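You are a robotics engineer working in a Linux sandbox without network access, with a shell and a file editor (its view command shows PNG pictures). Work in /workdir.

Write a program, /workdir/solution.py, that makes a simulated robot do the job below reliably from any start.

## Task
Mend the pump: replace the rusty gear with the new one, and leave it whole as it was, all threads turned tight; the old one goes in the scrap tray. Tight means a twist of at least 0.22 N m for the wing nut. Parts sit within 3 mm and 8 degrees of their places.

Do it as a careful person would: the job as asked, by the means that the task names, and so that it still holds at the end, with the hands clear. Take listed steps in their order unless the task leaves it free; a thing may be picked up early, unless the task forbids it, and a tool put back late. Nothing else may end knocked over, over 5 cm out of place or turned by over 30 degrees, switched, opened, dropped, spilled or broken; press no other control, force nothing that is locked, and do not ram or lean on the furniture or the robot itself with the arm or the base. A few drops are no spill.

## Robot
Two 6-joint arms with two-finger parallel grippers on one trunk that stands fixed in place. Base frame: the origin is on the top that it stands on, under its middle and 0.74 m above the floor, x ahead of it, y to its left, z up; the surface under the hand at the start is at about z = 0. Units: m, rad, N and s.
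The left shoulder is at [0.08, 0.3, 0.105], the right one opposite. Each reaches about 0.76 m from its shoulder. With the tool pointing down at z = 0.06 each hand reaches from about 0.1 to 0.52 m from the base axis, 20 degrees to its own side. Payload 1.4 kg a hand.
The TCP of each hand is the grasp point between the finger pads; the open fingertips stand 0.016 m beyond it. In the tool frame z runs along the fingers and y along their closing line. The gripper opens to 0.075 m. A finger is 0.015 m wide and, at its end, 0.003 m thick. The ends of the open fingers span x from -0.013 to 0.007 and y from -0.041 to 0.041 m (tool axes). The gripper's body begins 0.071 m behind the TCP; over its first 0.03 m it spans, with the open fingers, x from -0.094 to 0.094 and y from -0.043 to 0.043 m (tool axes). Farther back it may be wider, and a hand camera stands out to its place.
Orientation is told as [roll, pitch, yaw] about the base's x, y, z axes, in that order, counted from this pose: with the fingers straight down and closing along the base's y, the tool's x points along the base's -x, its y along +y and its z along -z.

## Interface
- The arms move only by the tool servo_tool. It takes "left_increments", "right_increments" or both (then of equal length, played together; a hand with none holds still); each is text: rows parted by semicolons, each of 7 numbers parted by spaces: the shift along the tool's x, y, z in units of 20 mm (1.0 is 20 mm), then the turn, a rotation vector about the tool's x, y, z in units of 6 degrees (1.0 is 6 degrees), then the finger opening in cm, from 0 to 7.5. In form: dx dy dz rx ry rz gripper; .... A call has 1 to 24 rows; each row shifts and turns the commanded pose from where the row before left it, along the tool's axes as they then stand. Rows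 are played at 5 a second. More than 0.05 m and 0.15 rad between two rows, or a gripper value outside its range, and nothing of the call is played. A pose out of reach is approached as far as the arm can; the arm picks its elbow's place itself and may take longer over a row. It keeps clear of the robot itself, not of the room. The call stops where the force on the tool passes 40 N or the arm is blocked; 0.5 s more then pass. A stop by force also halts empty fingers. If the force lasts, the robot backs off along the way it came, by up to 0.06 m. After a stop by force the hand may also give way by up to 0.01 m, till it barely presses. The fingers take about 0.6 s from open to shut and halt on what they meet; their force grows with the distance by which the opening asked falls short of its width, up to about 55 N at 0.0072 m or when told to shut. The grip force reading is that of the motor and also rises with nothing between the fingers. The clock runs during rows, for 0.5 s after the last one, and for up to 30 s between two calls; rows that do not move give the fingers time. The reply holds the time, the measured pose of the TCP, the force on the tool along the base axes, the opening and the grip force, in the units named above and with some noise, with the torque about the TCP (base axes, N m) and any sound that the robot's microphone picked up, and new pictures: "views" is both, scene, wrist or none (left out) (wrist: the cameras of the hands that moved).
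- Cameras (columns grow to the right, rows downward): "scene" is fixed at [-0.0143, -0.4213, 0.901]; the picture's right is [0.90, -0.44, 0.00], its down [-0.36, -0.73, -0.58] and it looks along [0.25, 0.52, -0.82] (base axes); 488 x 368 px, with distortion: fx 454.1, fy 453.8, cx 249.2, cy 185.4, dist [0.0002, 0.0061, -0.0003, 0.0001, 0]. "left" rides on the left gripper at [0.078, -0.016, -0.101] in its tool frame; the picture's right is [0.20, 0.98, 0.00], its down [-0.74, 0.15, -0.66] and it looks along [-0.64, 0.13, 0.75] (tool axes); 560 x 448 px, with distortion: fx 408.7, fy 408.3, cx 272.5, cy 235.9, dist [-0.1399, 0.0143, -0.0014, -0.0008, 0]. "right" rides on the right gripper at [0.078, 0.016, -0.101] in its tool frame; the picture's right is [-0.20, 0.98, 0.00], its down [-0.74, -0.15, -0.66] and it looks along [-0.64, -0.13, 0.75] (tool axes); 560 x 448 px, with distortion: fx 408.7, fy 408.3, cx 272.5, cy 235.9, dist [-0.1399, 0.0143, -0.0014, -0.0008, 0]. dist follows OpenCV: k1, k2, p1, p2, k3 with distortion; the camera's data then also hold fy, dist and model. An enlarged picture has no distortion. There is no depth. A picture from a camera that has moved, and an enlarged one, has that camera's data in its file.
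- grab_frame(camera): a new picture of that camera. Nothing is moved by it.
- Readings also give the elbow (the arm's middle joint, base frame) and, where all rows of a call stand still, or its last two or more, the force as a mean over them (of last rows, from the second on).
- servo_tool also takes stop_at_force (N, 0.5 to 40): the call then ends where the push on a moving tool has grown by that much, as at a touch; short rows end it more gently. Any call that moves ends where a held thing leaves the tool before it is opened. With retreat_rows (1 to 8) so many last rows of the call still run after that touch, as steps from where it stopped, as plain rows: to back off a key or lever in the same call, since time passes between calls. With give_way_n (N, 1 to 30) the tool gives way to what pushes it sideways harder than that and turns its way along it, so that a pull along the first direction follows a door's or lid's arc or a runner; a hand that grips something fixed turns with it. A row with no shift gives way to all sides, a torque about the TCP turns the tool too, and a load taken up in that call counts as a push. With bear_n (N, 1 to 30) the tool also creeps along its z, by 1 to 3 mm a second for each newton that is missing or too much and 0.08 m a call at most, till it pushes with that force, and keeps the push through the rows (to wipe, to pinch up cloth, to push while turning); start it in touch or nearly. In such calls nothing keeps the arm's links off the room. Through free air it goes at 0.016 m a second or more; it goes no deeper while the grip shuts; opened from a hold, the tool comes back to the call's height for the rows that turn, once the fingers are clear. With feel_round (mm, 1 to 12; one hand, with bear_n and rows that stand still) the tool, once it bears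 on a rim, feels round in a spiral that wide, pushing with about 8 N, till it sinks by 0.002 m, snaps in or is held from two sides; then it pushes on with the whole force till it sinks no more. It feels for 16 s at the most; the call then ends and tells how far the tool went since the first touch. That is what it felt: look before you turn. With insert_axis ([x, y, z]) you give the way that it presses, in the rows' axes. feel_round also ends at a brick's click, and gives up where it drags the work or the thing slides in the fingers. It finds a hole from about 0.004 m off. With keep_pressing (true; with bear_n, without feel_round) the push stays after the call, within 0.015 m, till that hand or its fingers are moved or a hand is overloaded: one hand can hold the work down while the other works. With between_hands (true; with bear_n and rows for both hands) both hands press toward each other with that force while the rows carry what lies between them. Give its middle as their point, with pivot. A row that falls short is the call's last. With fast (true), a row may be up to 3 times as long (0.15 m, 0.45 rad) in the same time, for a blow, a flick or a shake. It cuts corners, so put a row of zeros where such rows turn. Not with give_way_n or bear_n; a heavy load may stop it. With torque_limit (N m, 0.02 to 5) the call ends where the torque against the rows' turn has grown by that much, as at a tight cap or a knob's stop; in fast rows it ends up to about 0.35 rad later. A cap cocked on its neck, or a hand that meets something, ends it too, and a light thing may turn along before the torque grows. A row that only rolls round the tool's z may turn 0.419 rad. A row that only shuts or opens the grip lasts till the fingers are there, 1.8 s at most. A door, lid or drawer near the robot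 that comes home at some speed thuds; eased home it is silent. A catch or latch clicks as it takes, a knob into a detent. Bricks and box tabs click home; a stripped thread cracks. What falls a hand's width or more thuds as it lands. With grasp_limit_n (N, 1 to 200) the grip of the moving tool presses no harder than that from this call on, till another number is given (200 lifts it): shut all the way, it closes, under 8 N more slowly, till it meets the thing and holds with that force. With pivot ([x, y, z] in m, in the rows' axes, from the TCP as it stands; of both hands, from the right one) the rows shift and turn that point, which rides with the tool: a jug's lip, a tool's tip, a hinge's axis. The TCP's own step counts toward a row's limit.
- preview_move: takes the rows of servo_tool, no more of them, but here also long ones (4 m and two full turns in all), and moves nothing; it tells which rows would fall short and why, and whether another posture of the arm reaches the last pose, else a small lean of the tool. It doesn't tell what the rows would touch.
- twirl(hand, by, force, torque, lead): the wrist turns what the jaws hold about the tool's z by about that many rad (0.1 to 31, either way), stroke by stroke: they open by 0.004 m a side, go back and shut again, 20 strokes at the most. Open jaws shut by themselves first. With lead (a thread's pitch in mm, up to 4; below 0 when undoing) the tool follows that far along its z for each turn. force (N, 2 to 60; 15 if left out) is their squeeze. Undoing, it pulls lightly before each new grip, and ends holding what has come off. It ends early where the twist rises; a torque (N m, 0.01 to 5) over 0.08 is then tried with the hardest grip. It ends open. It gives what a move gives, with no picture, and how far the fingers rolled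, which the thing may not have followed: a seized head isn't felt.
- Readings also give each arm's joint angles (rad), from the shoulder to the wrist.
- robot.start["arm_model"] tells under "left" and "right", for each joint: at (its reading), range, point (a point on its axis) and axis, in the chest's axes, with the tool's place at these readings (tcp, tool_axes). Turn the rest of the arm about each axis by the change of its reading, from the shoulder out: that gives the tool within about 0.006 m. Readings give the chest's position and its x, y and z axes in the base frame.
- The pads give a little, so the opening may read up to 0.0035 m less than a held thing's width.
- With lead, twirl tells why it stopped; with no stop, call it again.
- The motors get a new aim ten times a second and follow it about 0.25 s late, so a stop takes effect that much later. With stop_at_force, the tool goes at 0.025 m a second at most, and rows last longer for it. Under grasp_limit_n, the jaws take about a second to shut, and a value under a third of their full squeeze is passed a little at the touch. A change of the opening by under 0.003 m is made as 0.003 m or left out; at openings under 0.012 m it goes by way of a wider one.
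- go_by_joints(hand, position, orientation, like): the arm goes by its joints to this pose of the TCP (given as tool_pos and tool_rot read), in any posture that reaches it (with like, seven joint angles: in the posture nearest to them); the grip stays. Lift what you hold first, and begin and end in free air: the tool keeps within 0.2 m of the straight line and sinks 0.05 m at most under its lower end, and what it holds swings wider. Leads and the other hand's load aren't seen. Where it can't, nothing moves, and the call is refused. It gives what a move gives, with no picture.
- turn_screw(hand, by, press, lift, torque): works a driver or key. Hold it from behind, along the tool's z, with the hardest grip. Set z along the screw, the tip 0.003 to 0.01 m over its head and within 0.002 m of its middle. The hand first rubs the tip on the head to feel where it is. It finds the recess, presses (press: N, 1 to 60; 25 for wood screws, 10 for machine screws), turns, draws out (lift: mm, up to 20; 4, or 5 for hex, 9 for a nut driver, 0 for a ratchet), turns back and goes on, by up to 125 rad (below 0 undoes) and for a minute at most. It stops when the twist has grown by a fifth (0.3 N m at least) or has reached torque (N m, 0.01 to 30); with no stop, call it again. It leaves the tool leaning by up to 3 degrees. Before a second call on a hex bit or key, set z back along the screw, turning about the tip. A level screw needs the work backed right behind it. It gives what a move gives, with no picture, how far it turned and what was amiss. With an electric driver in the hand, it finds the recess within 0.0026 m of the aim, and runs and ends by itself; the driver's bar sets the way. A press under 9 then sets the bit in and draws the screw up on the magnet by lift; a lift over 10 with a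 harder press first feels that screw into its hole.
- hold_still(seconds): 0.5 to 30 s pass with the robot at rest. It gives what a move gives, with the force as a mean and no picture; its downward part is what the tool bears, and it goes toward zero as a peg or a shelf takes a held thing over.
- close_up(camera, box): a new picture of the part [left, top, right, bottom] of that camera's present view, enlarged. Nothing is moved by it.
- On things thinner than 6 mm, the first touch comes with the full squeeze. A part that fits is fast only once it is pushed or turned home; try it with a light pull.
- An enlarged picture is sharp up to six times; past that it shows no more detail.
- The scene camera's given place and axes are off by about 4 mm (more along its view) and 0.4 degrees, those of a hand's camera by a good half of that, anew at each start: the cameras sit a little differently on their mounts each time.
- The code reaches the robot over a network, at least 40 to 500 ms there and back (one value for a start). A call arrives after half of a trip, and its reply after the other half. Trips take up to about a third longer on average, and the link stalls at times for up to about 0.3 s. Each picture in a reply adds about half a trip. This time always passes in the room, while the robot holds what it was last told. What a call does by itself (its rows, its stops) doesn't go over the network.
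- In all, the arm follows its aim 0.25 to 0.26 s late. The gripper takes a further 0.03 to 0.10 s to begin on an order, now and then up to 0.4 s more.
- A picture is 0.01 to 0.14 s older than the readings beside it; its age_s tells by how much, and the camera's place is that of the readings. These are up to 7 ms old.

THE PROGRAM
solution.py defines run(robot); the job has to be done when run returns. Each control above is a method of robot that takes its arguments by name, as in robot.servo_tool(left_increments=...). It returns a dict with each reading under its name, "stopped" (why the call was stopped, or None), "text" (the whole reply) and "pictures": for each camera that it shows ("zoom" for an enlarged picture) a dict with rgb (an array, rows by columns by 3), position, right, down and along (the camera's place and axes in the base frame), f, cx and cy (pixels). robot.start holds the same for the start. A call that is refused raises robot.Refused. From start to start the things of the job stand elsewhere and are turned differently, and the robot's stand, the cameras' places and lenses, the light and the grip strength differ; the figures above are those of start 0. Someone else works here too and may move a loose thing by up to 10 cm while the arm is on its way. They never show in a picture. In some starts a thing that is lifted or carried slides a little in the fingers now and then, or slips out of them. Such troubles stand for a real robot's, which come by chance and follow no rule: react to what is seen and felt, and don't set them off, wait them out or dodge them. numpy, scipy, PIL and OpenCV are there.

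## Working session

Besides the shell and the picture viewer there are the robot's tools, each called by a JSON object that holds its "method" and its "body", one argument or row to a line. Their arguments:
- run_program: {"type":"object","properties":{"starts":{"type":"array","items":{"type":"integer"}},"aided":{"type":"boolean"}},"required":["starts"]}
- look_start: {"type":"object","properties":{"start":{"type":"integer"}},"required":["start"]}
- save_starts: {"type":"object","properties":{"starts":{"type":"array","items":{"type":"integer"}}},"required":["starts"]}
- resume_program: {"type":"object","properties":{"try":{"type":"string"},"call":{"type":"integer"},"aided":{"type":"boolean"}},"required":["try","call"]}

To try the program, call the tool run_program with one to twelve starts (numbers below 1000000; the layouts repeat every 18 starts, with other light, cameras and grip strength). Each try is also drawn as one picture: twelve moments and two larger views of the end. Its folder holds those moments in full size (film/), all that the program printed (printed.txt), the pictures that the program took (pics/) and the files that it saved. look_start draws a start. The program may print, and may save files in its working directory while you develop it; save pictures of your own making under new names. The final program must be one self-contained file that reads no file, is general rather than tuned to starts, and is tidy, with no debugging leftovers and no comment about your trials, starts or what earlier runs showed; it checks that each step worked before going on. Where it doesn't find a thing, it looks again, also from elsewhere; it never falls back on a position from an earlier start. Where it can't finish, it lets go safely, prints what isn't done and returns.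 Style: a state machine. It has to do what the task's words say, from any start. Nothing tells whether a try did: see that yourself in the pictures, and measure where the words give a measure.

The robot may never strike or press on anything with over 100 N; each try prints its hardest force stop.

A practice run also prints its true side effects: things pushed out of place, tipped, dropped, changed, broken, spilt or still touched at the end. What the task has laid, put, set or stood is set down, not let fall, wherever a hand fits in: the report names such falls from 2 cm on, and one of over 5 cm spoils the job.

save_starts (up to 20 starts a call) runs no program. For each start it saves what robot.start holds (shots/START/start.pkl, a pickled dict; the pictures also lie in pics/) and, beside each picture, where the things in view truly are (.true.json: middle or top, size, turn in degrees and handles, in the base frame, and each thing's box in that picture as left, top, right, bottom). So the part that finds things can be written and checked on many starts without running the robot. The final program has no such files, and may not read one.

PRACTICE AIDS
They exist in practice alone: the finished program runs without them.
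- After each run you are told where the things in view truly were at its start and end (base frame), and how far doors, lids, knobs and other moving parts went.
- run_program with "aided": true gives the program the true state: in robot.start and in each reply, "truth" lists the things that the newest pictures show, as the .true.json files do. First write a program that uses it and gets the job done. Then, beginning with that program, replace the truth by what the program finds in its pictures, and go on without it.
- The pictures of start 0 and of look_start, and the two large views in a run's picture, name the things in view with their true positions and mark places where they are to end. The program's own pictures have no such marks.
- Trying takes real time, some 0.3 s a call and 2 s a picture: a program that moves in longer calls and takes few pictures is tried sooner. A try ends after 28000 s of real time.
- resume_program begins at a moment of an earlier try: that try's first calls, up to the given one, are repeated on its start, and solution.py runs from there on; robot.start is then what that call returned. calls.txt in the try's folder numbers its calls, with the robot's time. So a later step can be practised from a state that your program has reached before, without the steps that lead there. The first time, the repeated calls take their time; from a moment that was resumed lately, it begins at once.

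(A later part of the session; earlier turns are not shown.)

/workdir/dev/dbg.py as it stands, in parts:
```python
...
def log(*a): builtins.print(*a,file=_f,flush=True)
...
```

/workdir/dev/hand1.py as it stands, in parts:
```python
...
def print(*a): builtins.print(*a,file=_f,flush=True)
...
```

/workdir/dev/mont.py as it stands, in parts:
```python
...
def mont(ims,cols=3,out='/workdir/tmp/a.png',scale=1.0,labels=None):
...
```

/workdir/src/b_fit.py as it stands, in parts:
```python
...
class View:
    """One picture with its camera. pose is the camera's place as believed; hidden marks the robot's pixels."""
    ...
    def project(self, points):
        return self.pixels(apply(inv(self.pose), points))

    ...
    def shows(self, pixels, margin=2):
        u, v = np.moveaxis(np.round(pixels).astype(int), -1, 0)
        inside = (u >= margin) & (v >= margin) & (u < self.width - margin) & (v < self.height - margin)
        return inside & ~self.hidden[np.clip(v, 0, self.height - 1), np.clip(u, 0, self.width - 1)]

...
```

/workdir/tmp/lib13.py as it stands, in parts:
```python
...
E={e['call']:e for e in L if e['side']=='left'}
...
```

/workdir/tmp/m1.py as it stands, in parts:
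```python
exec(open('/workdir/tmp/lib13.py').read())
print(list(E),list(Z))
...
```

```bash
cd /workdir && cat dev/dbg.py dev/dv.py dev/e8.py dev/mk.sh dev/sh.sh tmp/lib13.py
```

```text
import pickle, builtins
np.set_printoptions(precision=4, suppress=True, linewidth=170)
LOG=[]; _f=open('log.txt','w')
def log(*a): builtins.print(*a,file=_f,flush=True)
def save(): pickle.dump(LOG,open('log.pkl','wb'))
def mmd(v): return np.round(np.asarray(v)*([1e3]*3+[1/DEG]*3)[:len(v)],1)
def show(T): return '%s y%.1f t%.1f'%(mmd(T[:3,3]),yaw_of(T)/DEG,np.arccos(abs(T[2,2]).clip(0,1))/DEG)
NCALL=[0]
class Spy:
    def __init__(s,robot): s.r=robot; s.start=robot.start; s.Refused=robot.Refused; s.last=robot.start
    def __getattr__(s,name):
        def call(**kw):
            NCALL[0]+=1; r=getattr(s.r,name)(**kw); s.last=r
            if 'truth' in r: s.truth=r['truth']
            return r
        return call
_play=Hand.play
def play(s,steps,look=False,**kw):
    o=dict(kw); r=_play(s,steps,look,**kw); L=s.robot.last
    extra=[l for l in L['text'].split('\n') if not l.startswith(('t:','left_','right_','chest','left joints','right joints'))]
    log('#%d %s t=%.1f n%d'%(NCALL[0],s.side[0],L['t'],len(steps)),show(s.pose@frame(R=FINGERS_DOWN)),'F',s.force,'T',s.torque,'w%.1f/%.0f'%(s.width*1e3,s.opening*1e3),o or '',(r or '')[:90],*extra)
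    return r
Hand.play=play
_view=Hand.view
def view(s):
    v=_view(s)
    if not(LOG and LOG[-1].get('picture') is s.picture):
        LOG.append(dict(call=NCALL[0],side=s.side,picture=s.picture,pose=s.pose,read=s.read,width=s.width,mount=s.mount,truth=getattr(s.robot,'truth',None)))
    return v
Hand.view=view
_sight=Hand.sight
def sight(s,*a,**k):
    T=s.pose; ok=_sight(s,*a,**k); LOG[-1]['pose']=s.pose; log('   sight',ok,mmd(gap(T,s.pose))); return ok
Hand.sight=sight
def tr(robot,*names):
    for t in getattr(robot,'truth',[]):
        if t['name'] in names: log('   TRUE',t['name'],t['centre'],t['yaw'],t['tilt'])
def zoom(robot,name,X,half):
    v=View(robot.start['pictures']['scene']); u=v.project(np.array(X))
    r=robot.close_up(camera='scene',box=[int(u[0]-half*1.3),int(u[1]-half),int(u[0]+half*1.3),int(u[1]+half)])
    cv2.imwrite(name+'.png',r['pictures']['zoom']['rgb'][:,:,::-1]); LOG.append(dict(call=NCALL[0],side='zoom',picture=r['pictures']['zoom'],truth=r.get('truth')))
import pickle, sys, json, glob, time
for _f in sorted(glob.glob('/workdir/src/[a-y]_*.py')): exec(compile(open(_f).read(),_f,'exec'))
sys.path.insert(0,'/workdir/dev')
from mont import mont
np.set_printoptions(precision=4, suppress=True, linewidth=170)
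def overlay(view,bodies,s=1,box=None,cols=((0,255,0),(255,0,255),(0,255,255),(255,255,0)),clip=True):
    im=cv2.resize(view.rgb[:,:,::-1],None,fx=s,fy=s,interpolation=cv2.INTER_CUBIC)
    for k,(m,p) in enumerate(bodies):
        o=Outline(view,m,p,bodies[:k]+bodies[k+1:],most=3000,clip=clip)
        for u in o.at(p): cv2.circle(im,tuple(np.round(((u+.5)*s-.5)*16).astype(int)),10,cols[k%len(cols)],-1,cv2.LINE_AA,4)
    if box is not None: im=im[max(0,int(box[1]*s)):int(box[3]*s),max(0,int(box[0]*s)):int(box[2]*s)]
    return im
from scipy.spatial import cKDTree
def calibrate(items,d,free,iters=5,reach=(6,4,3,2.5,2.5),dprior=3.0,verbose=True):
    """items: dicts view, build(d)->model, pose, doubt, pivot, group (shared correction in the model's outer frame), others"""
    d=dict(d); n=len(free)
    for it in items: it.setdefault('prior',it['pose'].copy())
    for k in range(iters):
        rc=reach[min(k,len(reach)-1)]
        groups={}
        for i,it in enumerate(items): groups.setdefault(it.get('group',i),len(groups))
        N=n+6*len(groups); A=np.zeros((N,N)); b=np.zeros(N); tot=[]; done=set()
        for i,it in enumerate(items):
            v,pose=it['view'],it['pose']; ot=it.get('others',())
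            o=Outline(v,it['build'](d),pose,ot,most=5000)
            if len(o)<8: continue
            off,w=o.matches(pose,rc); here=o.at(pose); c=apply(pose,it['pivot'])
            J=np.zeros((len(o),N)); g=n+6*groups[it.get('group',i)]
            for j,st in enumerate(np.eye(6)*1e-5): J[:,g+j]=((o.at(nudged(pose,st,c))-here)*o.normals).sum(1)/1e-5
            key=np.c_[here,o.normals[:,0]**2*8,o.normals[:,0]*o.normals[:,1]*16,o.owner*50,o.points*1500]
            for j,f in enumerate(free):
                e=dict(d); e[f]+=.15; o2=Outline(v,it['build'](e),pose,ot,most=5000); h2=o2.at(pose)
                dist,ix=cKDTree(np.c_[h2,o2.normals[:,0]**2*8,o2.normals[:,0]*o2.normals[:,1]*16,o2.owner*50,o2.points*1500]).query(key)
                nn=unit(o.normals+o2.normals[ix]*np.sign((o.normals*o2.normals[ix]).sum(1))[:,None])
                x=((h2[ix]-here)*nn).sum(1)/.15; J[:,j]=np.where((dist<6)&(np.abs(x)<8),x,0)
            w=w/(1+(off/(.35*rc))**2)**2/4
            A+=J.T@(J*w[:,None]); b+=J.T@(w*off); tot.append((o.scores([pose],.8)[0],np.sqrt((w*off**2).sum()/w.sum())))
            if g not in done:
                done.add(g); S=np.diag(1/np.array(it['doubt'])**2); A[g:g+6,g:g+6]+=S
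                b[g:g+6]+=S@np.r_[apply(it['prior'],it['pivot'])-c,gap(pose,it['prior'])[3:]]
        A[:n,:n]+=np.eye(n)/dprior**2; A+=np.eye(N)*1e-9
        x=np.linalg.solve(A,b)
        for j,f in enumerate(free): d[f]+=np.clip(x[j],-3,3)
        for i,it in enumerate(items):
            g=n+6*groups[it.get('group',i)]; it['pose']=nudged(it['pose'],x[g:g+6],apply(it['pose'],it['pivot']))
        if verbose: print(k,np.mean(tot,0))
    sd=np.sqrt(np.diag(np.linalg.inv(A))[:n])
    print({f:'%.2f+-%.2f'%(d[f],s) for f,s in zip(free,sd)})
    return d
def readT(r,h): return frame(r[h+'_tool_pos'],Rotation.from_euler('xyz',r[h+'_tool_rot']).as_matrix()@FINGERS_DOWN)
def run(robot):
    robot=Spy(robot)
    try: go(robot)
    finally: save()
def go(robot):
    P=flat(.34,.12,0,-np.pi/2); h=Hand(robot,'left')
    parts=dict(plate=[solid(CASE,55,63,BRASS,DULL_BRASS,weight=.5)],cover=[solid(CASE,63,85,ALLOY,DULL_ALLOY),solid(disc(15,0,11.5),85,90,ALLOY,DULL_ALLOY,weight=0), solid(disc(-15,0,11.5),85,90,BLACK)],
        w0=[solid(disc(-62,0,10.6),85,93,BLACK,weight=.5)],w1=[solid(disc(62,0,10.6),85,93,BLACK,weight=.5)])
    def M(): return body_model()+sum(parts.values(),[])
    def sweep(T,g=None,**k):
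        q=h.aimed; h.trim=np.zeros(6); h.play([(q,g) for q in h.sweep(q,h.angles_for(T))],**k)
    def up(T,z): return shifted(T,UP*(z-T[2,3]))
    def lean_for(p,yaw,zs):
        for l in (0,3,6,9,12,16,20):
            if h.room(*[tool_pose((*p,z),yaw,l*DEG) for z in zs])>.03: return l*DEG
    def views(tag):
        for p,yaw,l in (((.34,.17,.14),-np.pi/2,5),((.28,.14,.15),-.3,10)):
            sweep(tool_pose(p,yaw,l*DEG),0,look=True); h.sight(M(),P)
        sweep(tool_pose((.24,.24,.16),-.5,5*DEG)); zoom(robot,tag,[.34,.12,.06],34)
    def lay(xy,yaw,G,names):
        T=frame((*xy,G[2,3]),about_z(yaw)@G[:3,:3]); sweep(up(T,.135),look=True); h.view()
        h.move(shifted(T,UP*.008)); h.move(shifted(T,-UP*.006),stride=.002,stop_at_force=3,look=True); h.view(); tr(robot,*names)
        h.grip(min(h.width+.02,WIDE),3); h.move(up(T,T[2,3]+.03),look=True); h.view(); h.move(up(T,.13),0,look=True); h.view(); tr(robot,*names)
    sweep(tool_pose((.25,.2,.17),-.7,10*DEG),0,look=True); h.sight(M(),P)
    views('z0')
    for k,x in enumerate((-62,62)):
        p=apply(P,(x*MM,0,0))[:2]; b=h.chain.bearing(p); yaw=-np.pi/2
        l=max(lean_for(p,b+a,(.111,.121)) for a in (-1.57,-.8,0,.8,1.57)); log('lean',l/DEG)
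        T=tool_pose((*p,.111),yaw,l); sweep(up(T,.14) if h.room(up(T,.14))>0 else tool_pose((*p,.14),yaw,l+.1),.048,look=True); h.sight(M(),P)
        h.move(T); h.settle(T); h.sight(M(),P); h.settle(T)
        turned=0
        for n in range(18):
            a=b+np.pi/2-yaw; z=.111+turned/2/np.pi*1.25e-3
            arc=lambda y0,y1,z0,z1,st: [tool_pose((*p,z0+(z1-z0)*u),y0+(y1-y0)*u,l) for u in np.linspace(0,1,int(abs(y1-y0)/st)+2)[1:]]
            z1=z+a/2/np.pi*1.25e-3
            h.play([(None,.012)]*3+h.steps(arc(yaw,yaw+a,z,z1,.3 if n else .12)),fast=True); turned+=a; yaw+=a
            if n%4==0 or n>10: h.view(); tr(robot,'wing nut')
            if turned>12.4*np.pi:
                T=h.goal
                if not h.move(shifted(T,UP*.008),stride=.002,stop_at_force=4): break
                h.move(T)
            h.play([(None,.048)]*2+h.steps(arc(yaw,yaw-np.pi,z1,z1,.36)),fast=True); yaw-=np.pi
        h.view(); tr(robot,'wing nut')
        lay((.2+.06*k,.42),-.2-yaw,tool_pose((0,0,.018),yaw,l),['wing nut'])
    for k,x in enumerate((-62,62)):
        p=apply(P,(x*MM,0,0))[:2]; yaw=h.chain.bearing(p); l=lean_for(p,yaw,(.1,.13)); T=tool_pose((*p,.1025),yaw,l)
        sweep(up(T,.13),.04,look=True); h.sight(M(),P); h.move(T); h.settle(T); h.view()
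        h.grip(.018,3,look=True); h.view(); h.move(up(T,.13),stride=.005,look=True); h.view(); del parts['w%d'%k]
        lay((.32+.06*k,.42),.3-yaw,shifted(T,-UP*.085),['thick washer'])
    views('z1')
    for name,z,spot,zb in (('cover',.083,(.36,.31),.063),('plate',.0725,(.25,.31),.055)):
        p=(.34,.12); yaw=-np.pi/2; l=lean_for(p,yaw,(z,.14)); T=tool_pose((*p,z),yaw,l)
        sweep(up(T,.14),WIDE,look=True); h.sight(M(),P); h.move(up(T,.11),look=True); h.sight(M(),P); h.settle(up(T,.11)); h.move(T,stride=.006,stop_at_force=8); h.settle(T); h.view()
        h.grip(0,3,look=True); h.view(); del parts[name]
        h.move(up(T,z+.015),stride=.003,look=True); h.view(); h.move(up(T,.14),stride=.004,look=True); h.view(); tr(robot,'pump cover','wear plate','drive gear'); zoom(robot,'zh'+name,[.34,.12,.09],34)
        h.move(shifted(up(T,.14),(-.055,0,0)),look=True); h.view()
        lay(spot,0,shifted(T,-UP*zb),['pump cover','wear plate'])
        views('z'+name)
    p=apply(P,(15*MM,0,0))[:2]; T=tool_pose((*p,.077),0,0)
    sweep(up(T,.13),.03,look=True); h.sight(M(),P); h.move(up(T,.105),look=True); h.sight(M(),P); h.move(T,.024,stride=.005,stop_at_force=8); h.settle(T); h.view()
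    h.grip(0,3,look=True); h.view(); h.move(up(T,.1),stride=.003,look=True); h.view(); h.move(up(T,.135),stride=.004,look=True); h.view(); zoom(robot,'zg',[.34,.12,.08],30)
    for t in robot.truth: log(t)
    lay((.17,.17),-.8,shifted(T,-UP*.017),['rusty gear','old gear'])
    views('zopen')
    sweep(tool_pose((.34,.12,.11),-np.pi/2,0),0,look=True); h.sight(M(),P)
#!/bin/sh
cd /workdir; cat src/[a-y]_*.py dev/dbg.py "$@" > solution.py; python3 -m py_compile solution.py
#!/bin/bash
# sh.sh RUN : compact log
cut -c1-260 /workdir/runs/$1/log.txt | sed "s/  */ /g; s/{'fast': True}/f/; s/stopped in row/stop@/; s/(left hand): //; s/(right hand): //; s/; the commanded.*//; s/the force on the tool changed by as much as was asked/force/; s/stop_at_force/sf/; s/\[ /[/g; s/ \]/]/g" | awk '/^ TRUE/{printf " |%s",substr($0,6);next}/^ sight/{printf " |s%s",substr($0,8);next}{printf "\n%s",$0}'; echo
exec(open('/workdir/dev/dv.py').read())
L=pickle.load(open('/workdir/runs/013_start43/log.pkl','rb'))
E={e['call']:e for e in L if e['side']=='left'}
Z={e['call']:e for e in L if e['side']=='zoom'}
P=flat(.34,.12,0,-np.pi/2)
def V(c):
    e=E[c]; v=View(e['picture']); v.pose=e['pose']@e['mount']; v.hidden[int(.83*v.height):]=True; hide(v,finger_model(e['width']),e['pose'],4); return v
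```

```bash
cd /workdir && python3 -c "
import json
d=json.load(open('shots/0/pics/000_scene.true.json'))
print(type(d))
for t in (d if isinstance(d,list) else d.get('things',d)): print(t)
"; ls runs; ls runs/013_start43 | head; ls tmp | head -50
```

```text
<class 'dict'>
{'name': 'drive gear', 'centre': [0.24, 0.135, 0.058], 'size': [0.036, 0.034, 0.082], 'yaw': -90.0, 'tilt': 0, 'foot_top_z': [0.017, 0.099], 'box': [237, 166, 243, 172]}
{'name': 'new gear', 'centre': [0.066, -0.141, 0.033], 'size': [0.036, 0.034, 0.065], 'yaw': -76.0, 'tilt': 0, 'foot_top_z': [0.0, 0.065], 'box': [212, 312, 231, 334]}
{'name': 'wear plate', 'centre': [0.24, 0.12, 0.059], 'size': [0.15, 0.056, 0.008], 'yaw': -90.0, 'tilt': 0, 'foot_top_z': [0.055, 0.063], 'box': [220, 166, 268, 212]}
{'name': 'pump cover', 'centre': [0.24, 0.12, 0.077], 'size': [0.15, 0.056, 0.027], 'yaw': -90.0, 'tilt': 0, 'foot_top_z': [0.063, 0.09], 'box': [219, 150, 268, 210]}
{'name': 'thick washer', 'centre': [0.24, 0.182, 0.089], 'size': [0.022, 0.022, 0.008], 'yaw': -90.0, 'tilt': 0, 'foot_top_z': [0.085, 0.093], 'box': [226, 152, 236, 160]}
{'name': 'thick washer', 'centre': [0.24, 0.058, 0.089], 'size': [0.022, 0.022, 0.008], 'yaw': -90.0, 'tilt': 0, 'foot_top_z': [0.085, 0.093], 'box': [251, 193, 261, 201]}
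{'name': 'wing nut', 'centre': [0.24, 0.182, 0.104], 'size': [0.039, 0.016, 0.021], 'yaw': -90.0, 'tilt': 0, 'foot_top_z': [0.093, 0.114], 'box': [226, 144, 235, 157]}
{'name': 'wing nut', 'centre': [0.24, 0.058, 0.104], 'size': [0.039, 0.016, 0.021], 'yaw': -90.0, 'tilt': 0, 'foot_top_z': [0.093, 0.114], 'box': [251, 183, 261, 199]}
{'name': 'pump leaflet', 'centre': [0.447, 0.208, 0.133], 'size': [0.42, 0.193, 0.265], 'yaw': -81.0, 'tilt': 0, 'foot_top_z': [0.0, 0.265], 'box': [225, 5, 403, 217]}
{'name': 'scrap tray', 'centre': [0.377, -0.161, 0.018], 'size': [0.15, 0.11, 0.035], 'yaw': -117.0, 'tilt': 0, 'foot_top_z': [0.0, 0.035], 'box': [330, 233, 390, 299]}
{'name': 'gear block', 'centre': [0.16, -0.145, 0.013], 'size': [0.17, 0.06, 0.026], 'yaw': -90.0, 'tilt': 0, 'foot_top_z': [0.0, 0.026], 'box': [234, 264, 298, 353]}
{'name': 'wiper roll', 'centre': [0.54, 0.62, 0.095], 'size': [0.15, 0.15, 0.19], 'yaw': -90.0, 'tilt': 0, 'foot_top_z': [0.0, 0.19], 'box': [235, -5, 287, 49]}
002_start1
003_start13
004_start1
005_start1
005_start19
006_start1
007_start1
008_start1
009_start1
010_start36
010_start38
010_start39
010_start41
010_start42
010_start44
010_start45
010_start48
010_start49
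010_start50
010_start51
010_start53
011_start43
012_start43
013_start43
calls.txt
film
film.png
log.pkl
log.txt
pics
printed.txt
solution.py
z0.png
z1.png
a.png
b.png
e.py
err.pkl
err.py
err2.py
err3.py
err4.py
fing.py
fric.py
l.txt
lib13.py
m0.png
m1.png
m1.py
o.py
pump.py
rt.py
w.py
```

View /workdir/start0/pics/000_scene.png

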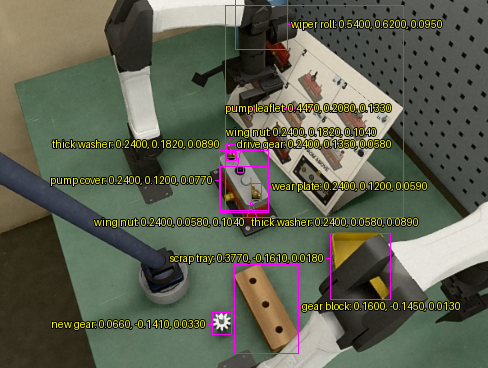

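```bash
cd /workdir && cat dev/mont.py && cat > tmp/m.py <<'EOF'
exec(open('/workdir/tmp/lib13.py').read())
print(sorted(E))
cs=[int(c) for c in sys.argv[2:]]
ims=[]
for c in cs:
    im=E[c]['picture']['rgb'][:,:,::-1].copy(); cv2.putText(im,str(c),(5,20),0,.7,(0,255,255),2); ims.append(im)
mont(ims,int(sys.argv[1]))
EOF
python3 tmp/m.py 3 4 46 51 52 103 105
```

```text
import sys,cv2,numpy as np
def mont(ims,cols=3,out='/workdir/tmp/a.png',scale=1.0,labels=None):
    h=max(i.shape[0] for i in ims); w=max(i.shape[1] for i in ims)
    rows=(len(ims)+cols-1)//cols
    M=np.zeros((rows*h,cols*w,3),np.uint8)
    for k,i in enumerate(ims):
        if i.ndim==2: i=cv2.cvtColor(i.astype(np.uint8),cv2.COLOR_GRAY2BGR)
        i=i.copy()
        if labels: cv2.putText(i,str(labels[k]),(4,16),0,0.55,(0,255,255),1,cv2.LINE_AA)
        M[k//cols*h:k//cols*h+i.shape[0],k%cols*w:k%cols*w+i.shape[1]]=i
    if scale!=1: M=cv2.resize(M,None,fx=scale,fy=scale,interpolation=cv2.INTER_AREA)
    cv2.imwrite(out,M)
if __name__=='__main__':
    fs=sys.argv[3:]
    mont([cv2.imread(f) for f in fs],int(sys.argv[1]),scale=float(sys.argv[2]),labels=[f.split('/')[-1][:-4] for f in fs])
[1, 2, 3, 6, 11, 16, 25, 34, 41, 44, 46, 47, 49, 51, 52, 53, 58, 62, 71, 80, 87, 90, 92, 93, 95, 97, 98, 99, 104, 105, 106, 107, 109, 111, 112, 113, 118, 119, 120, 121, 123, 125, 126, 127, 128, 131, 132, 137, 138, 139, 140, 142, 143, 145, 147, 148, 149, 150, 153, 154, 160, 161, 162, 163, 165, 166, 168, 170, 171, 172, 173, 176, 177, 182, 183, 184, 185, 187, 189, 191, 192, 193, 194, 197]Traceback (most recent call last):
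  File "/workdir/tmp/m.py", line 6, in <module>
    im=E[c]['picture']['rgb'][:,:,::-1].copy(); cv2.putText(im,str(c),(5,20),0,.7,(0,255,255),2); ims.append(im)
       ~^^^
KeyError: 4
```

```bash
cd /workdir && python3 tmp/m.py 3 3 6 46 51 52 105 107 112 137 >/dev/null
```

```text
(no output)
```

View /workdir/tmp/a.png

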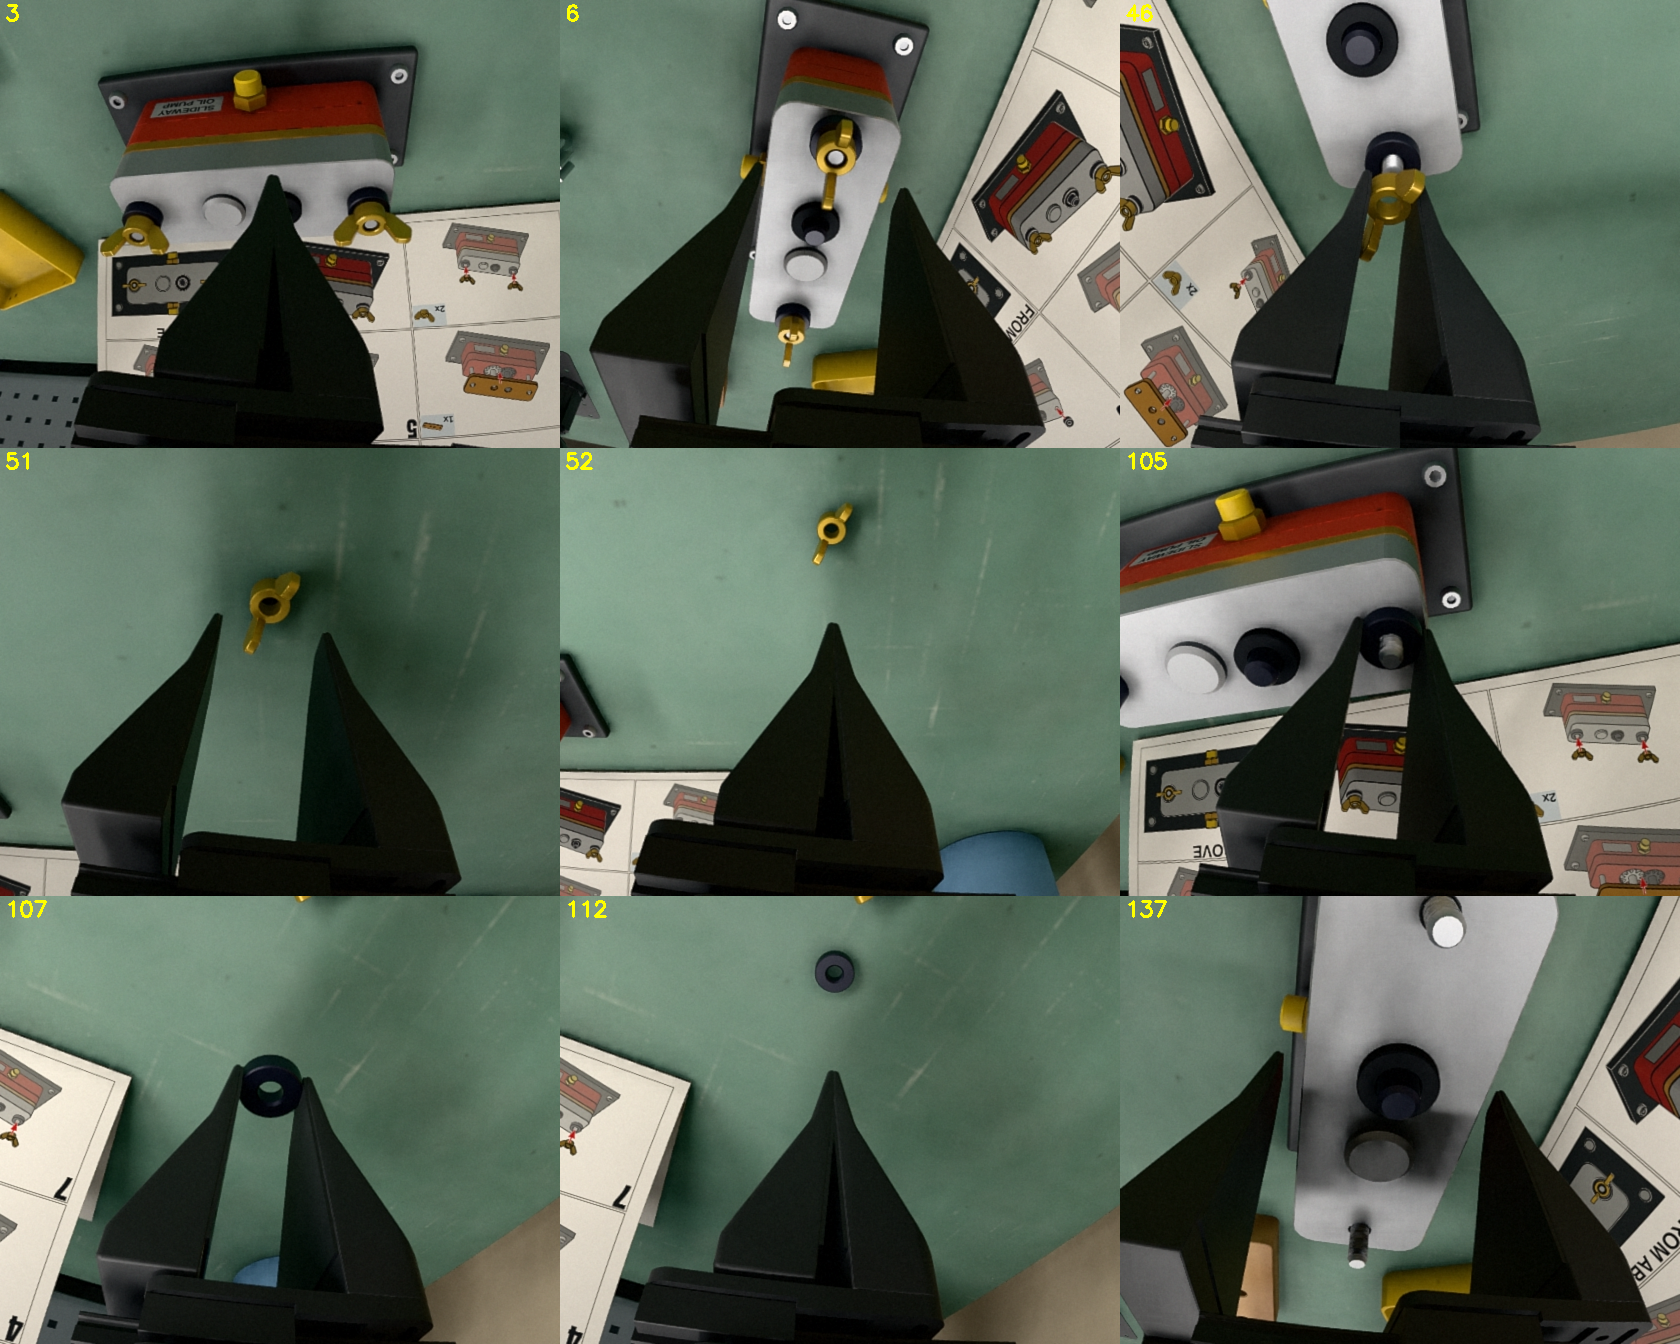

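```bash
cd /workdir && python3 tmp/m.py 3 139 142 148 153 162 171 173 182 185 189 192 194 >/dev/null
```

```text
(no output)
```

View /workdir/tmp/a.png

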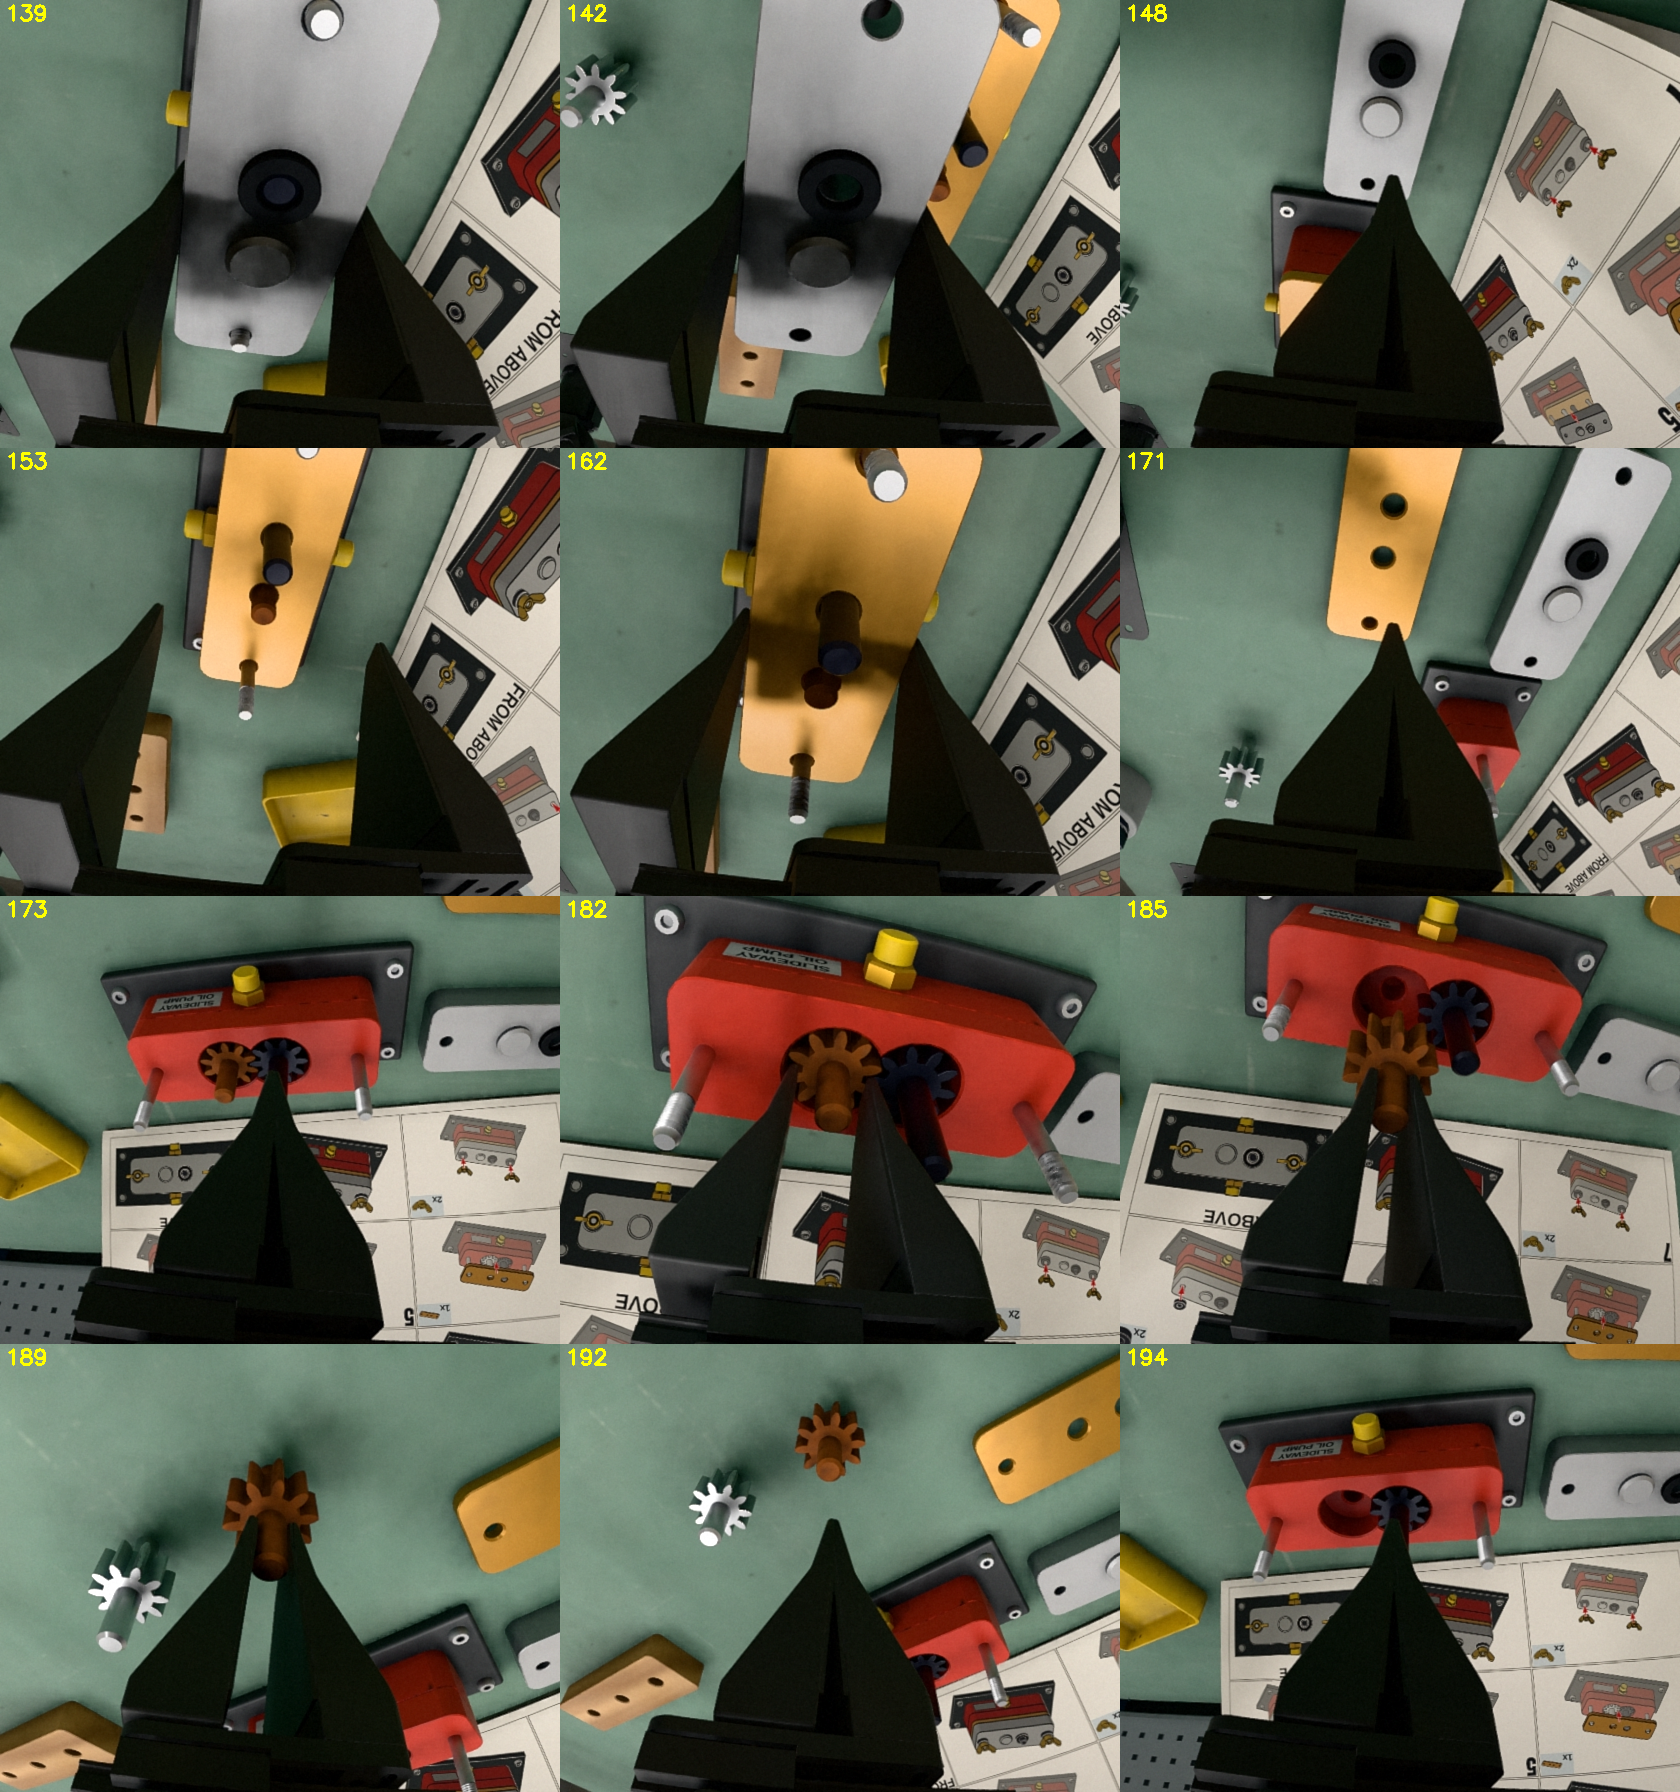

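```bash
cd /workdir && cat > tmp/z.py <<'EOF'
exec(open('/workdir/tmp/lib13.py').read())
def crop(c,x,y,r,s): 
    im=E[c]['picture']['rgb'][max(y-r,0):y+r,max(x-r,0):x+r,::-1]; return cv2.resize(im,(440,440),interpolation=cv2.INTER_CUBIC)
mont([crop(3,372,222,48,4),crop(3,140,232,48,4),crop(6,277,160,55,4),crop(51,272,162,55,4),crop(189,128,250,62,4),crop(189,272,170,66,4),crop(185,300,115,80,4),crop(182,310,180,100,4)],4)
EOF
python3 tmp/z.py; cat tmp/pump.py | head -60
```

```text
exec(open('/workdir/dev/dv.py').read())
def model(d):
    o=slab(d['L'],d['W'],d['r'])
    M=[solid(slab(d['bl'],d['bw'],d['br']),0,d['bh'],IRON,BLACK), solid(o,d['bh'],55,RED,weight=.5), solid(o,55,63,BRASS,DULL_BRASS,weight=.5), solid(o,63,85,ALLOY,DULL_ALLOY),
       solid(disc(15,0,d['gr']),85,d['gh'],ALLOY,DULL_ALLOY,weight=.5), solid(disc(-15,0,d['kr']),85,d['kh'],BLACK)]
    for s in (-1,1):
        M+=[solid(disc(62*s,0,d['wr']),85,93,BLACK),solid(disc(62*s,0,d['nr']),93,d['nh'],BRASS,DULL_BRASS,weight=.3),solid(disc(62*s,0,d['sr']),93,d['nh']+.1,STEEL,weight=.3)]
        for t in (-1,1): M.append(solid(disc(d['ox']*s,d['oy']*t,d['or']),d['bh'],d['oh'],STEEL))
        pl=frame((0,0,d['pz']*MM),turn((-s*np.pi/2,0,0)))
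        M.append(solid(disc(0,0,d['hr'],6),28,d['h1'],BRASS,place=pl,weight=.5)); M.append(solid(disc(0,0,d['cr'],12),d['h1'],d['c1'],YELLOW,place=pl))
    return M
d=dict(L=150,W=56,bl=198,bw=86,br=4,bh=8,r=10,gr=10.5,gh=90,kr=11,kh=88,nh=103,nr=8,wr=11,sr=3,ox=89,oy=33,oh=12,pz=30,hr=10,h1=36,cr=7,c1=46,**{'or':4.5})
P=flat(.34,.12,0,-np.pi/2); items=[]; mounts={}
for run in ('005_start1','005_start19'):
    L=pickle.load(open(f'runs/{run}/log.pkl','rb'))
    r=L[4][2]; mount,sc=measure_mount(r['pictures']['left'],readT(r,'left'),r['left_width']); print(sc,mount[:3,3]); mounts[run]=mount
    for tag,h,r in L:
        if tag=='view':
            v=hand_view(r['pictures'][h],readT(r,h),mount,r[h+'_width']); M=model(d)
            p,s=slide(v,M,P,.02,pivot=(0,0,.085)); f=refine(v,M,p,[.01]*3+[.1]*3,pivot=(0,0,.085))
            items.append(dict(view=v,build=model,pose=f.pose,doubt=[.01]*3+[.1]*3,pivot=(0,0,.085),r=r))
d=calibrate(items,d,[k for k in d if k not in('L',)],iters=7,reach=(8,6,4,3,2.5))
print({k:round(float(v),2) for k,v in d.items()})
for it in items:
    tool=readT(it['r'],'left'); g=gap(tool,P@inv(it['pose'])@tool); print(tool[:3,3],it['r']['left_tool_rot'],g[:3]*1e3,g[3:]/DEG)
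mont([overlay(it['view'],[(it['build'](d),it['pose'])]) for it in [items[i] for i in (0,3,4,6,15,18)]],3,scale=.9)
M=model(d)
for run in ('005_start1','005_start19'):
    L=pickle.load(open(f'runs/{run}/log.pkl','rb')); p=P
    for tag,h,r in L:
        if tag=='hys':
            tool=readT(r,h); v=hand_view(r['pictures'][h],tool,mounts[run],r[h+'_width'])
            p,s=slide(v,M,p,.008,pivot=(0,0,.085)); f=refine(v,M,p,[.01]*3+[.1]*3,pivot=(0,0,.085),reaches=(6,3,2.5,2.5)); p=f.pose
            g=gap(tool,P@inv(p)@tool)
            if run=='005_start1': print(np.round(tool[:3,3]*1e3,1),np.round(g[:3]*1e3,1),np.round(g[3:]/DEG,1),r['left_force'])
```

View /workdir/tmp/a.png

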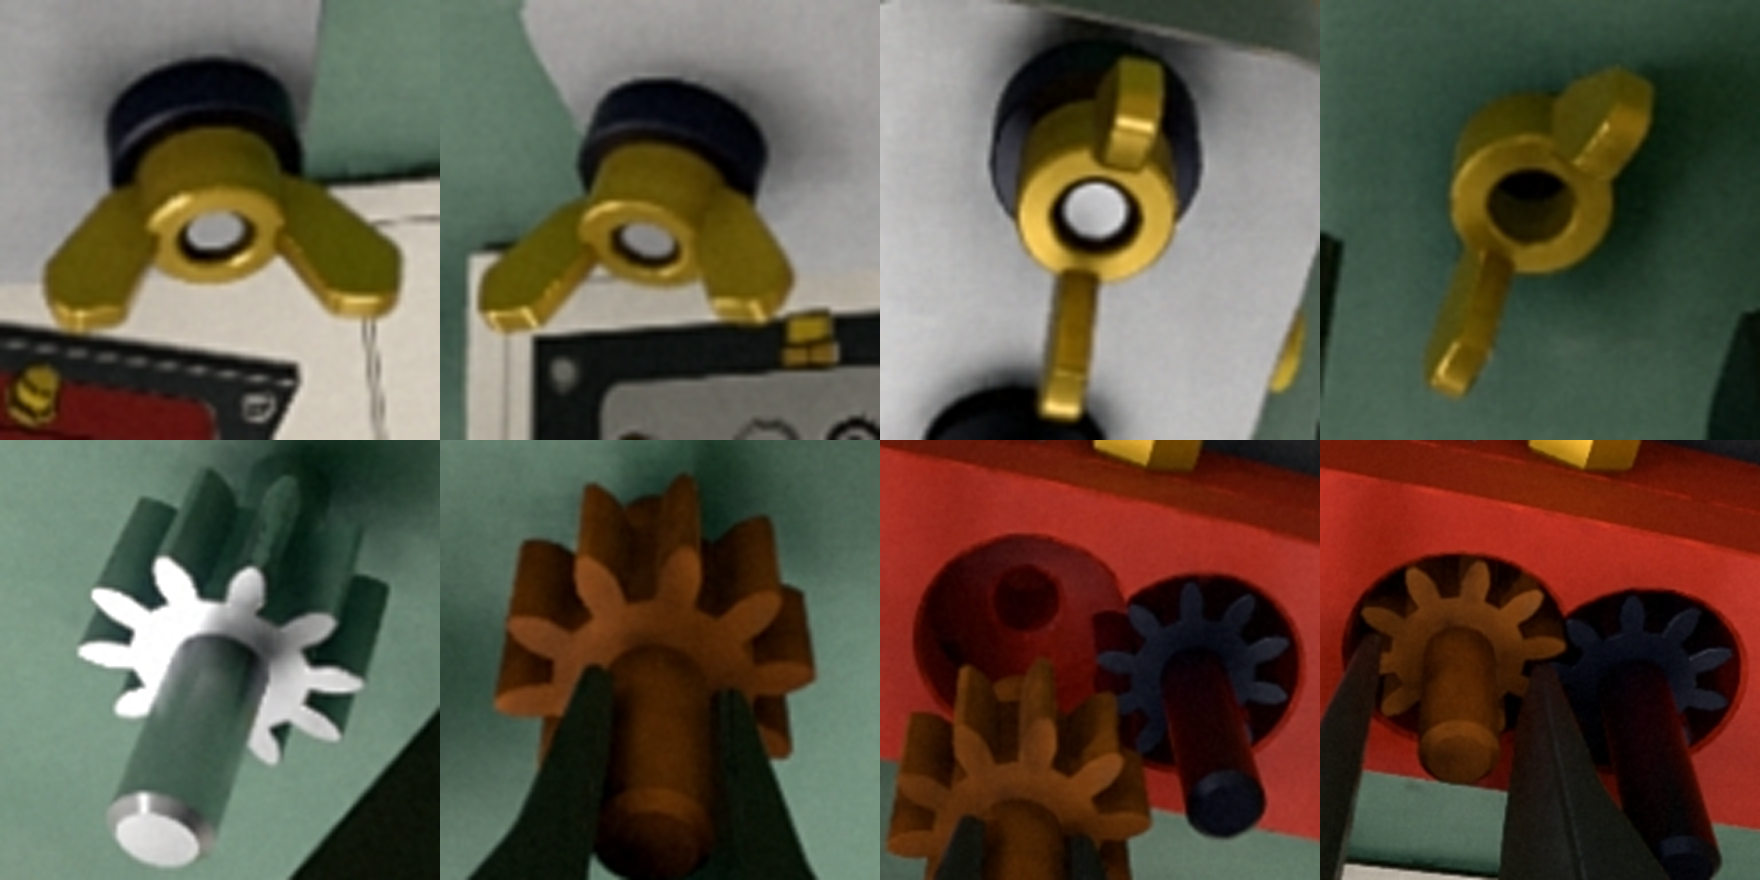

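```bash
cd /workdir && cat dev/e7.py && cat > tmp/z.py <<'EOF'
exec(open('/workdir/dev/dv.py').read())
L=pickle.load(open('runs/010_start38/log.pkl','rb'))
ims=[]
for i,(tag,side,r) in enumerate(L):
    for cam,p in r.get('pictures',{}).items():
        tt=[t for t in r.get('truth',[]) if t['name']=='new gear']
        v=View(p); u=v.project(np.array([.305,-.041,.015]))
        if v.shows(u,10):
            x,y=np.round(u).astype(int); R=70 if cam!='scene' else 35
            im=cv2.getRectSubPix(p['rgb'][:,:,::-1].copy(),(2*R,2*R),(int(x),int(y))); im=cv2.resize(im,(330,330),interpolation=cv2.INTER_CUBIC)
            cv2.putText(im,'%d %s'%(i,cam),(4,16),0,.6,(0,255,255),1); ims.append(im)
print([t for t in L[0][2]['truth'] if t['name'] in('new gear','scrap tray')])
mont(ims[:15],5)
EOF
python3 tmp/z.py
```

```text
def survey_pose(chain,side,b,r,z,rel,lean):
    s=1 if side=='left' else -1
    b,rel,lean=s*b*DEG,s*rel*DEG,lean*DEG
    return frame(chain.base+[r*np.cos(b),r*np.sin(b),z],about_z(b)@turn((0,-lean,0))@about_z(rel)@FINGERS_DOWN)
def travel(h,T,g=None,**kw):
    a,b=h.chain.solve(h.read),h.chain.solve(T)
    n=1
    while True:
        ps=[h.chain.forward(a+(b-a)*k/n)[0] for k in range(n+1)]
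        ds=np.array([gap(p,q) for p,q in zip(ps,ps[1:])])
        if np.linalg.norm(ds[:,:3],axis=1).max()<.035 and np.linalg.norm(ds[:,3:],axis=1).max()<.14: break
        n+=1
    return h.play(h.rows(ps[1:],g,1,check=False),'travel',**kw)
def run(robot):
    LOG.append(('start','',robot.start))
    import json
    tt=truth(robot.start,'pump cover')
    c=np.array(tt[0]['centre']) if tt else np.array([.34,.12,.07])
    for side in ('right','left'):
        h=V(robot,side)
        d=h.read[:3,3]-h.chain.base; b=np.arctan2(d[1],d[0])
        travel(h,frame(h.chain.base+[.22*np.cos(b),.22*np.sin(b),.19],about_z(b)@turn((0,-.2,0))@FINGERS_DOWN),g=0,views='wrist')
        for p in [(45,.22,.26,88,24),(-15,.22,.21,88,12),(15,.18,.2,-22,12),(-30,.18,.2,-66,12),(-45,.14,.2,-88,24)]:
            travel(h,survey_pose(h.chain,side,*p),views='wrist')
        s=1 if side=='left' else -1
        b=h.chain.bearing(c); r=norm((c-h.chain.base)[:2])
        for db,rr,z,rel,lean in [(0,r-.06,.2,0,15),(8,r-.04,.19,-50,20),(-8,r-.04,.19,50,20),(0,r-.1,.17,0,5)]:
            T=survey_pose(h.chain,side,s*b/DEG+db,min(rr,.33),z,rel,lean)
            if h.chain.room(T)>0: travel(h,T,views='wrist')
        travel(h,survey_pose(h.chain,side,30,.17,.18,0,5),views='both')
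    save()
[{'name': 'new gear', 'centre': [0.305, -0.041, 0.017], 'size': [0.036, 0.034, 0.065], 'yaw': 69.0, 'tilt': 90, 'foot_top_z': [-0.005, 0.039]}, {'name': 'scrap tray', 'centre': [0.393, -0.015, 0.018], 'size': [0.15, 0.11, 0.035], 'yaw': -77.0, 'tilt': 0, 'foot_top_z': [0.0, 0.035]}]
```

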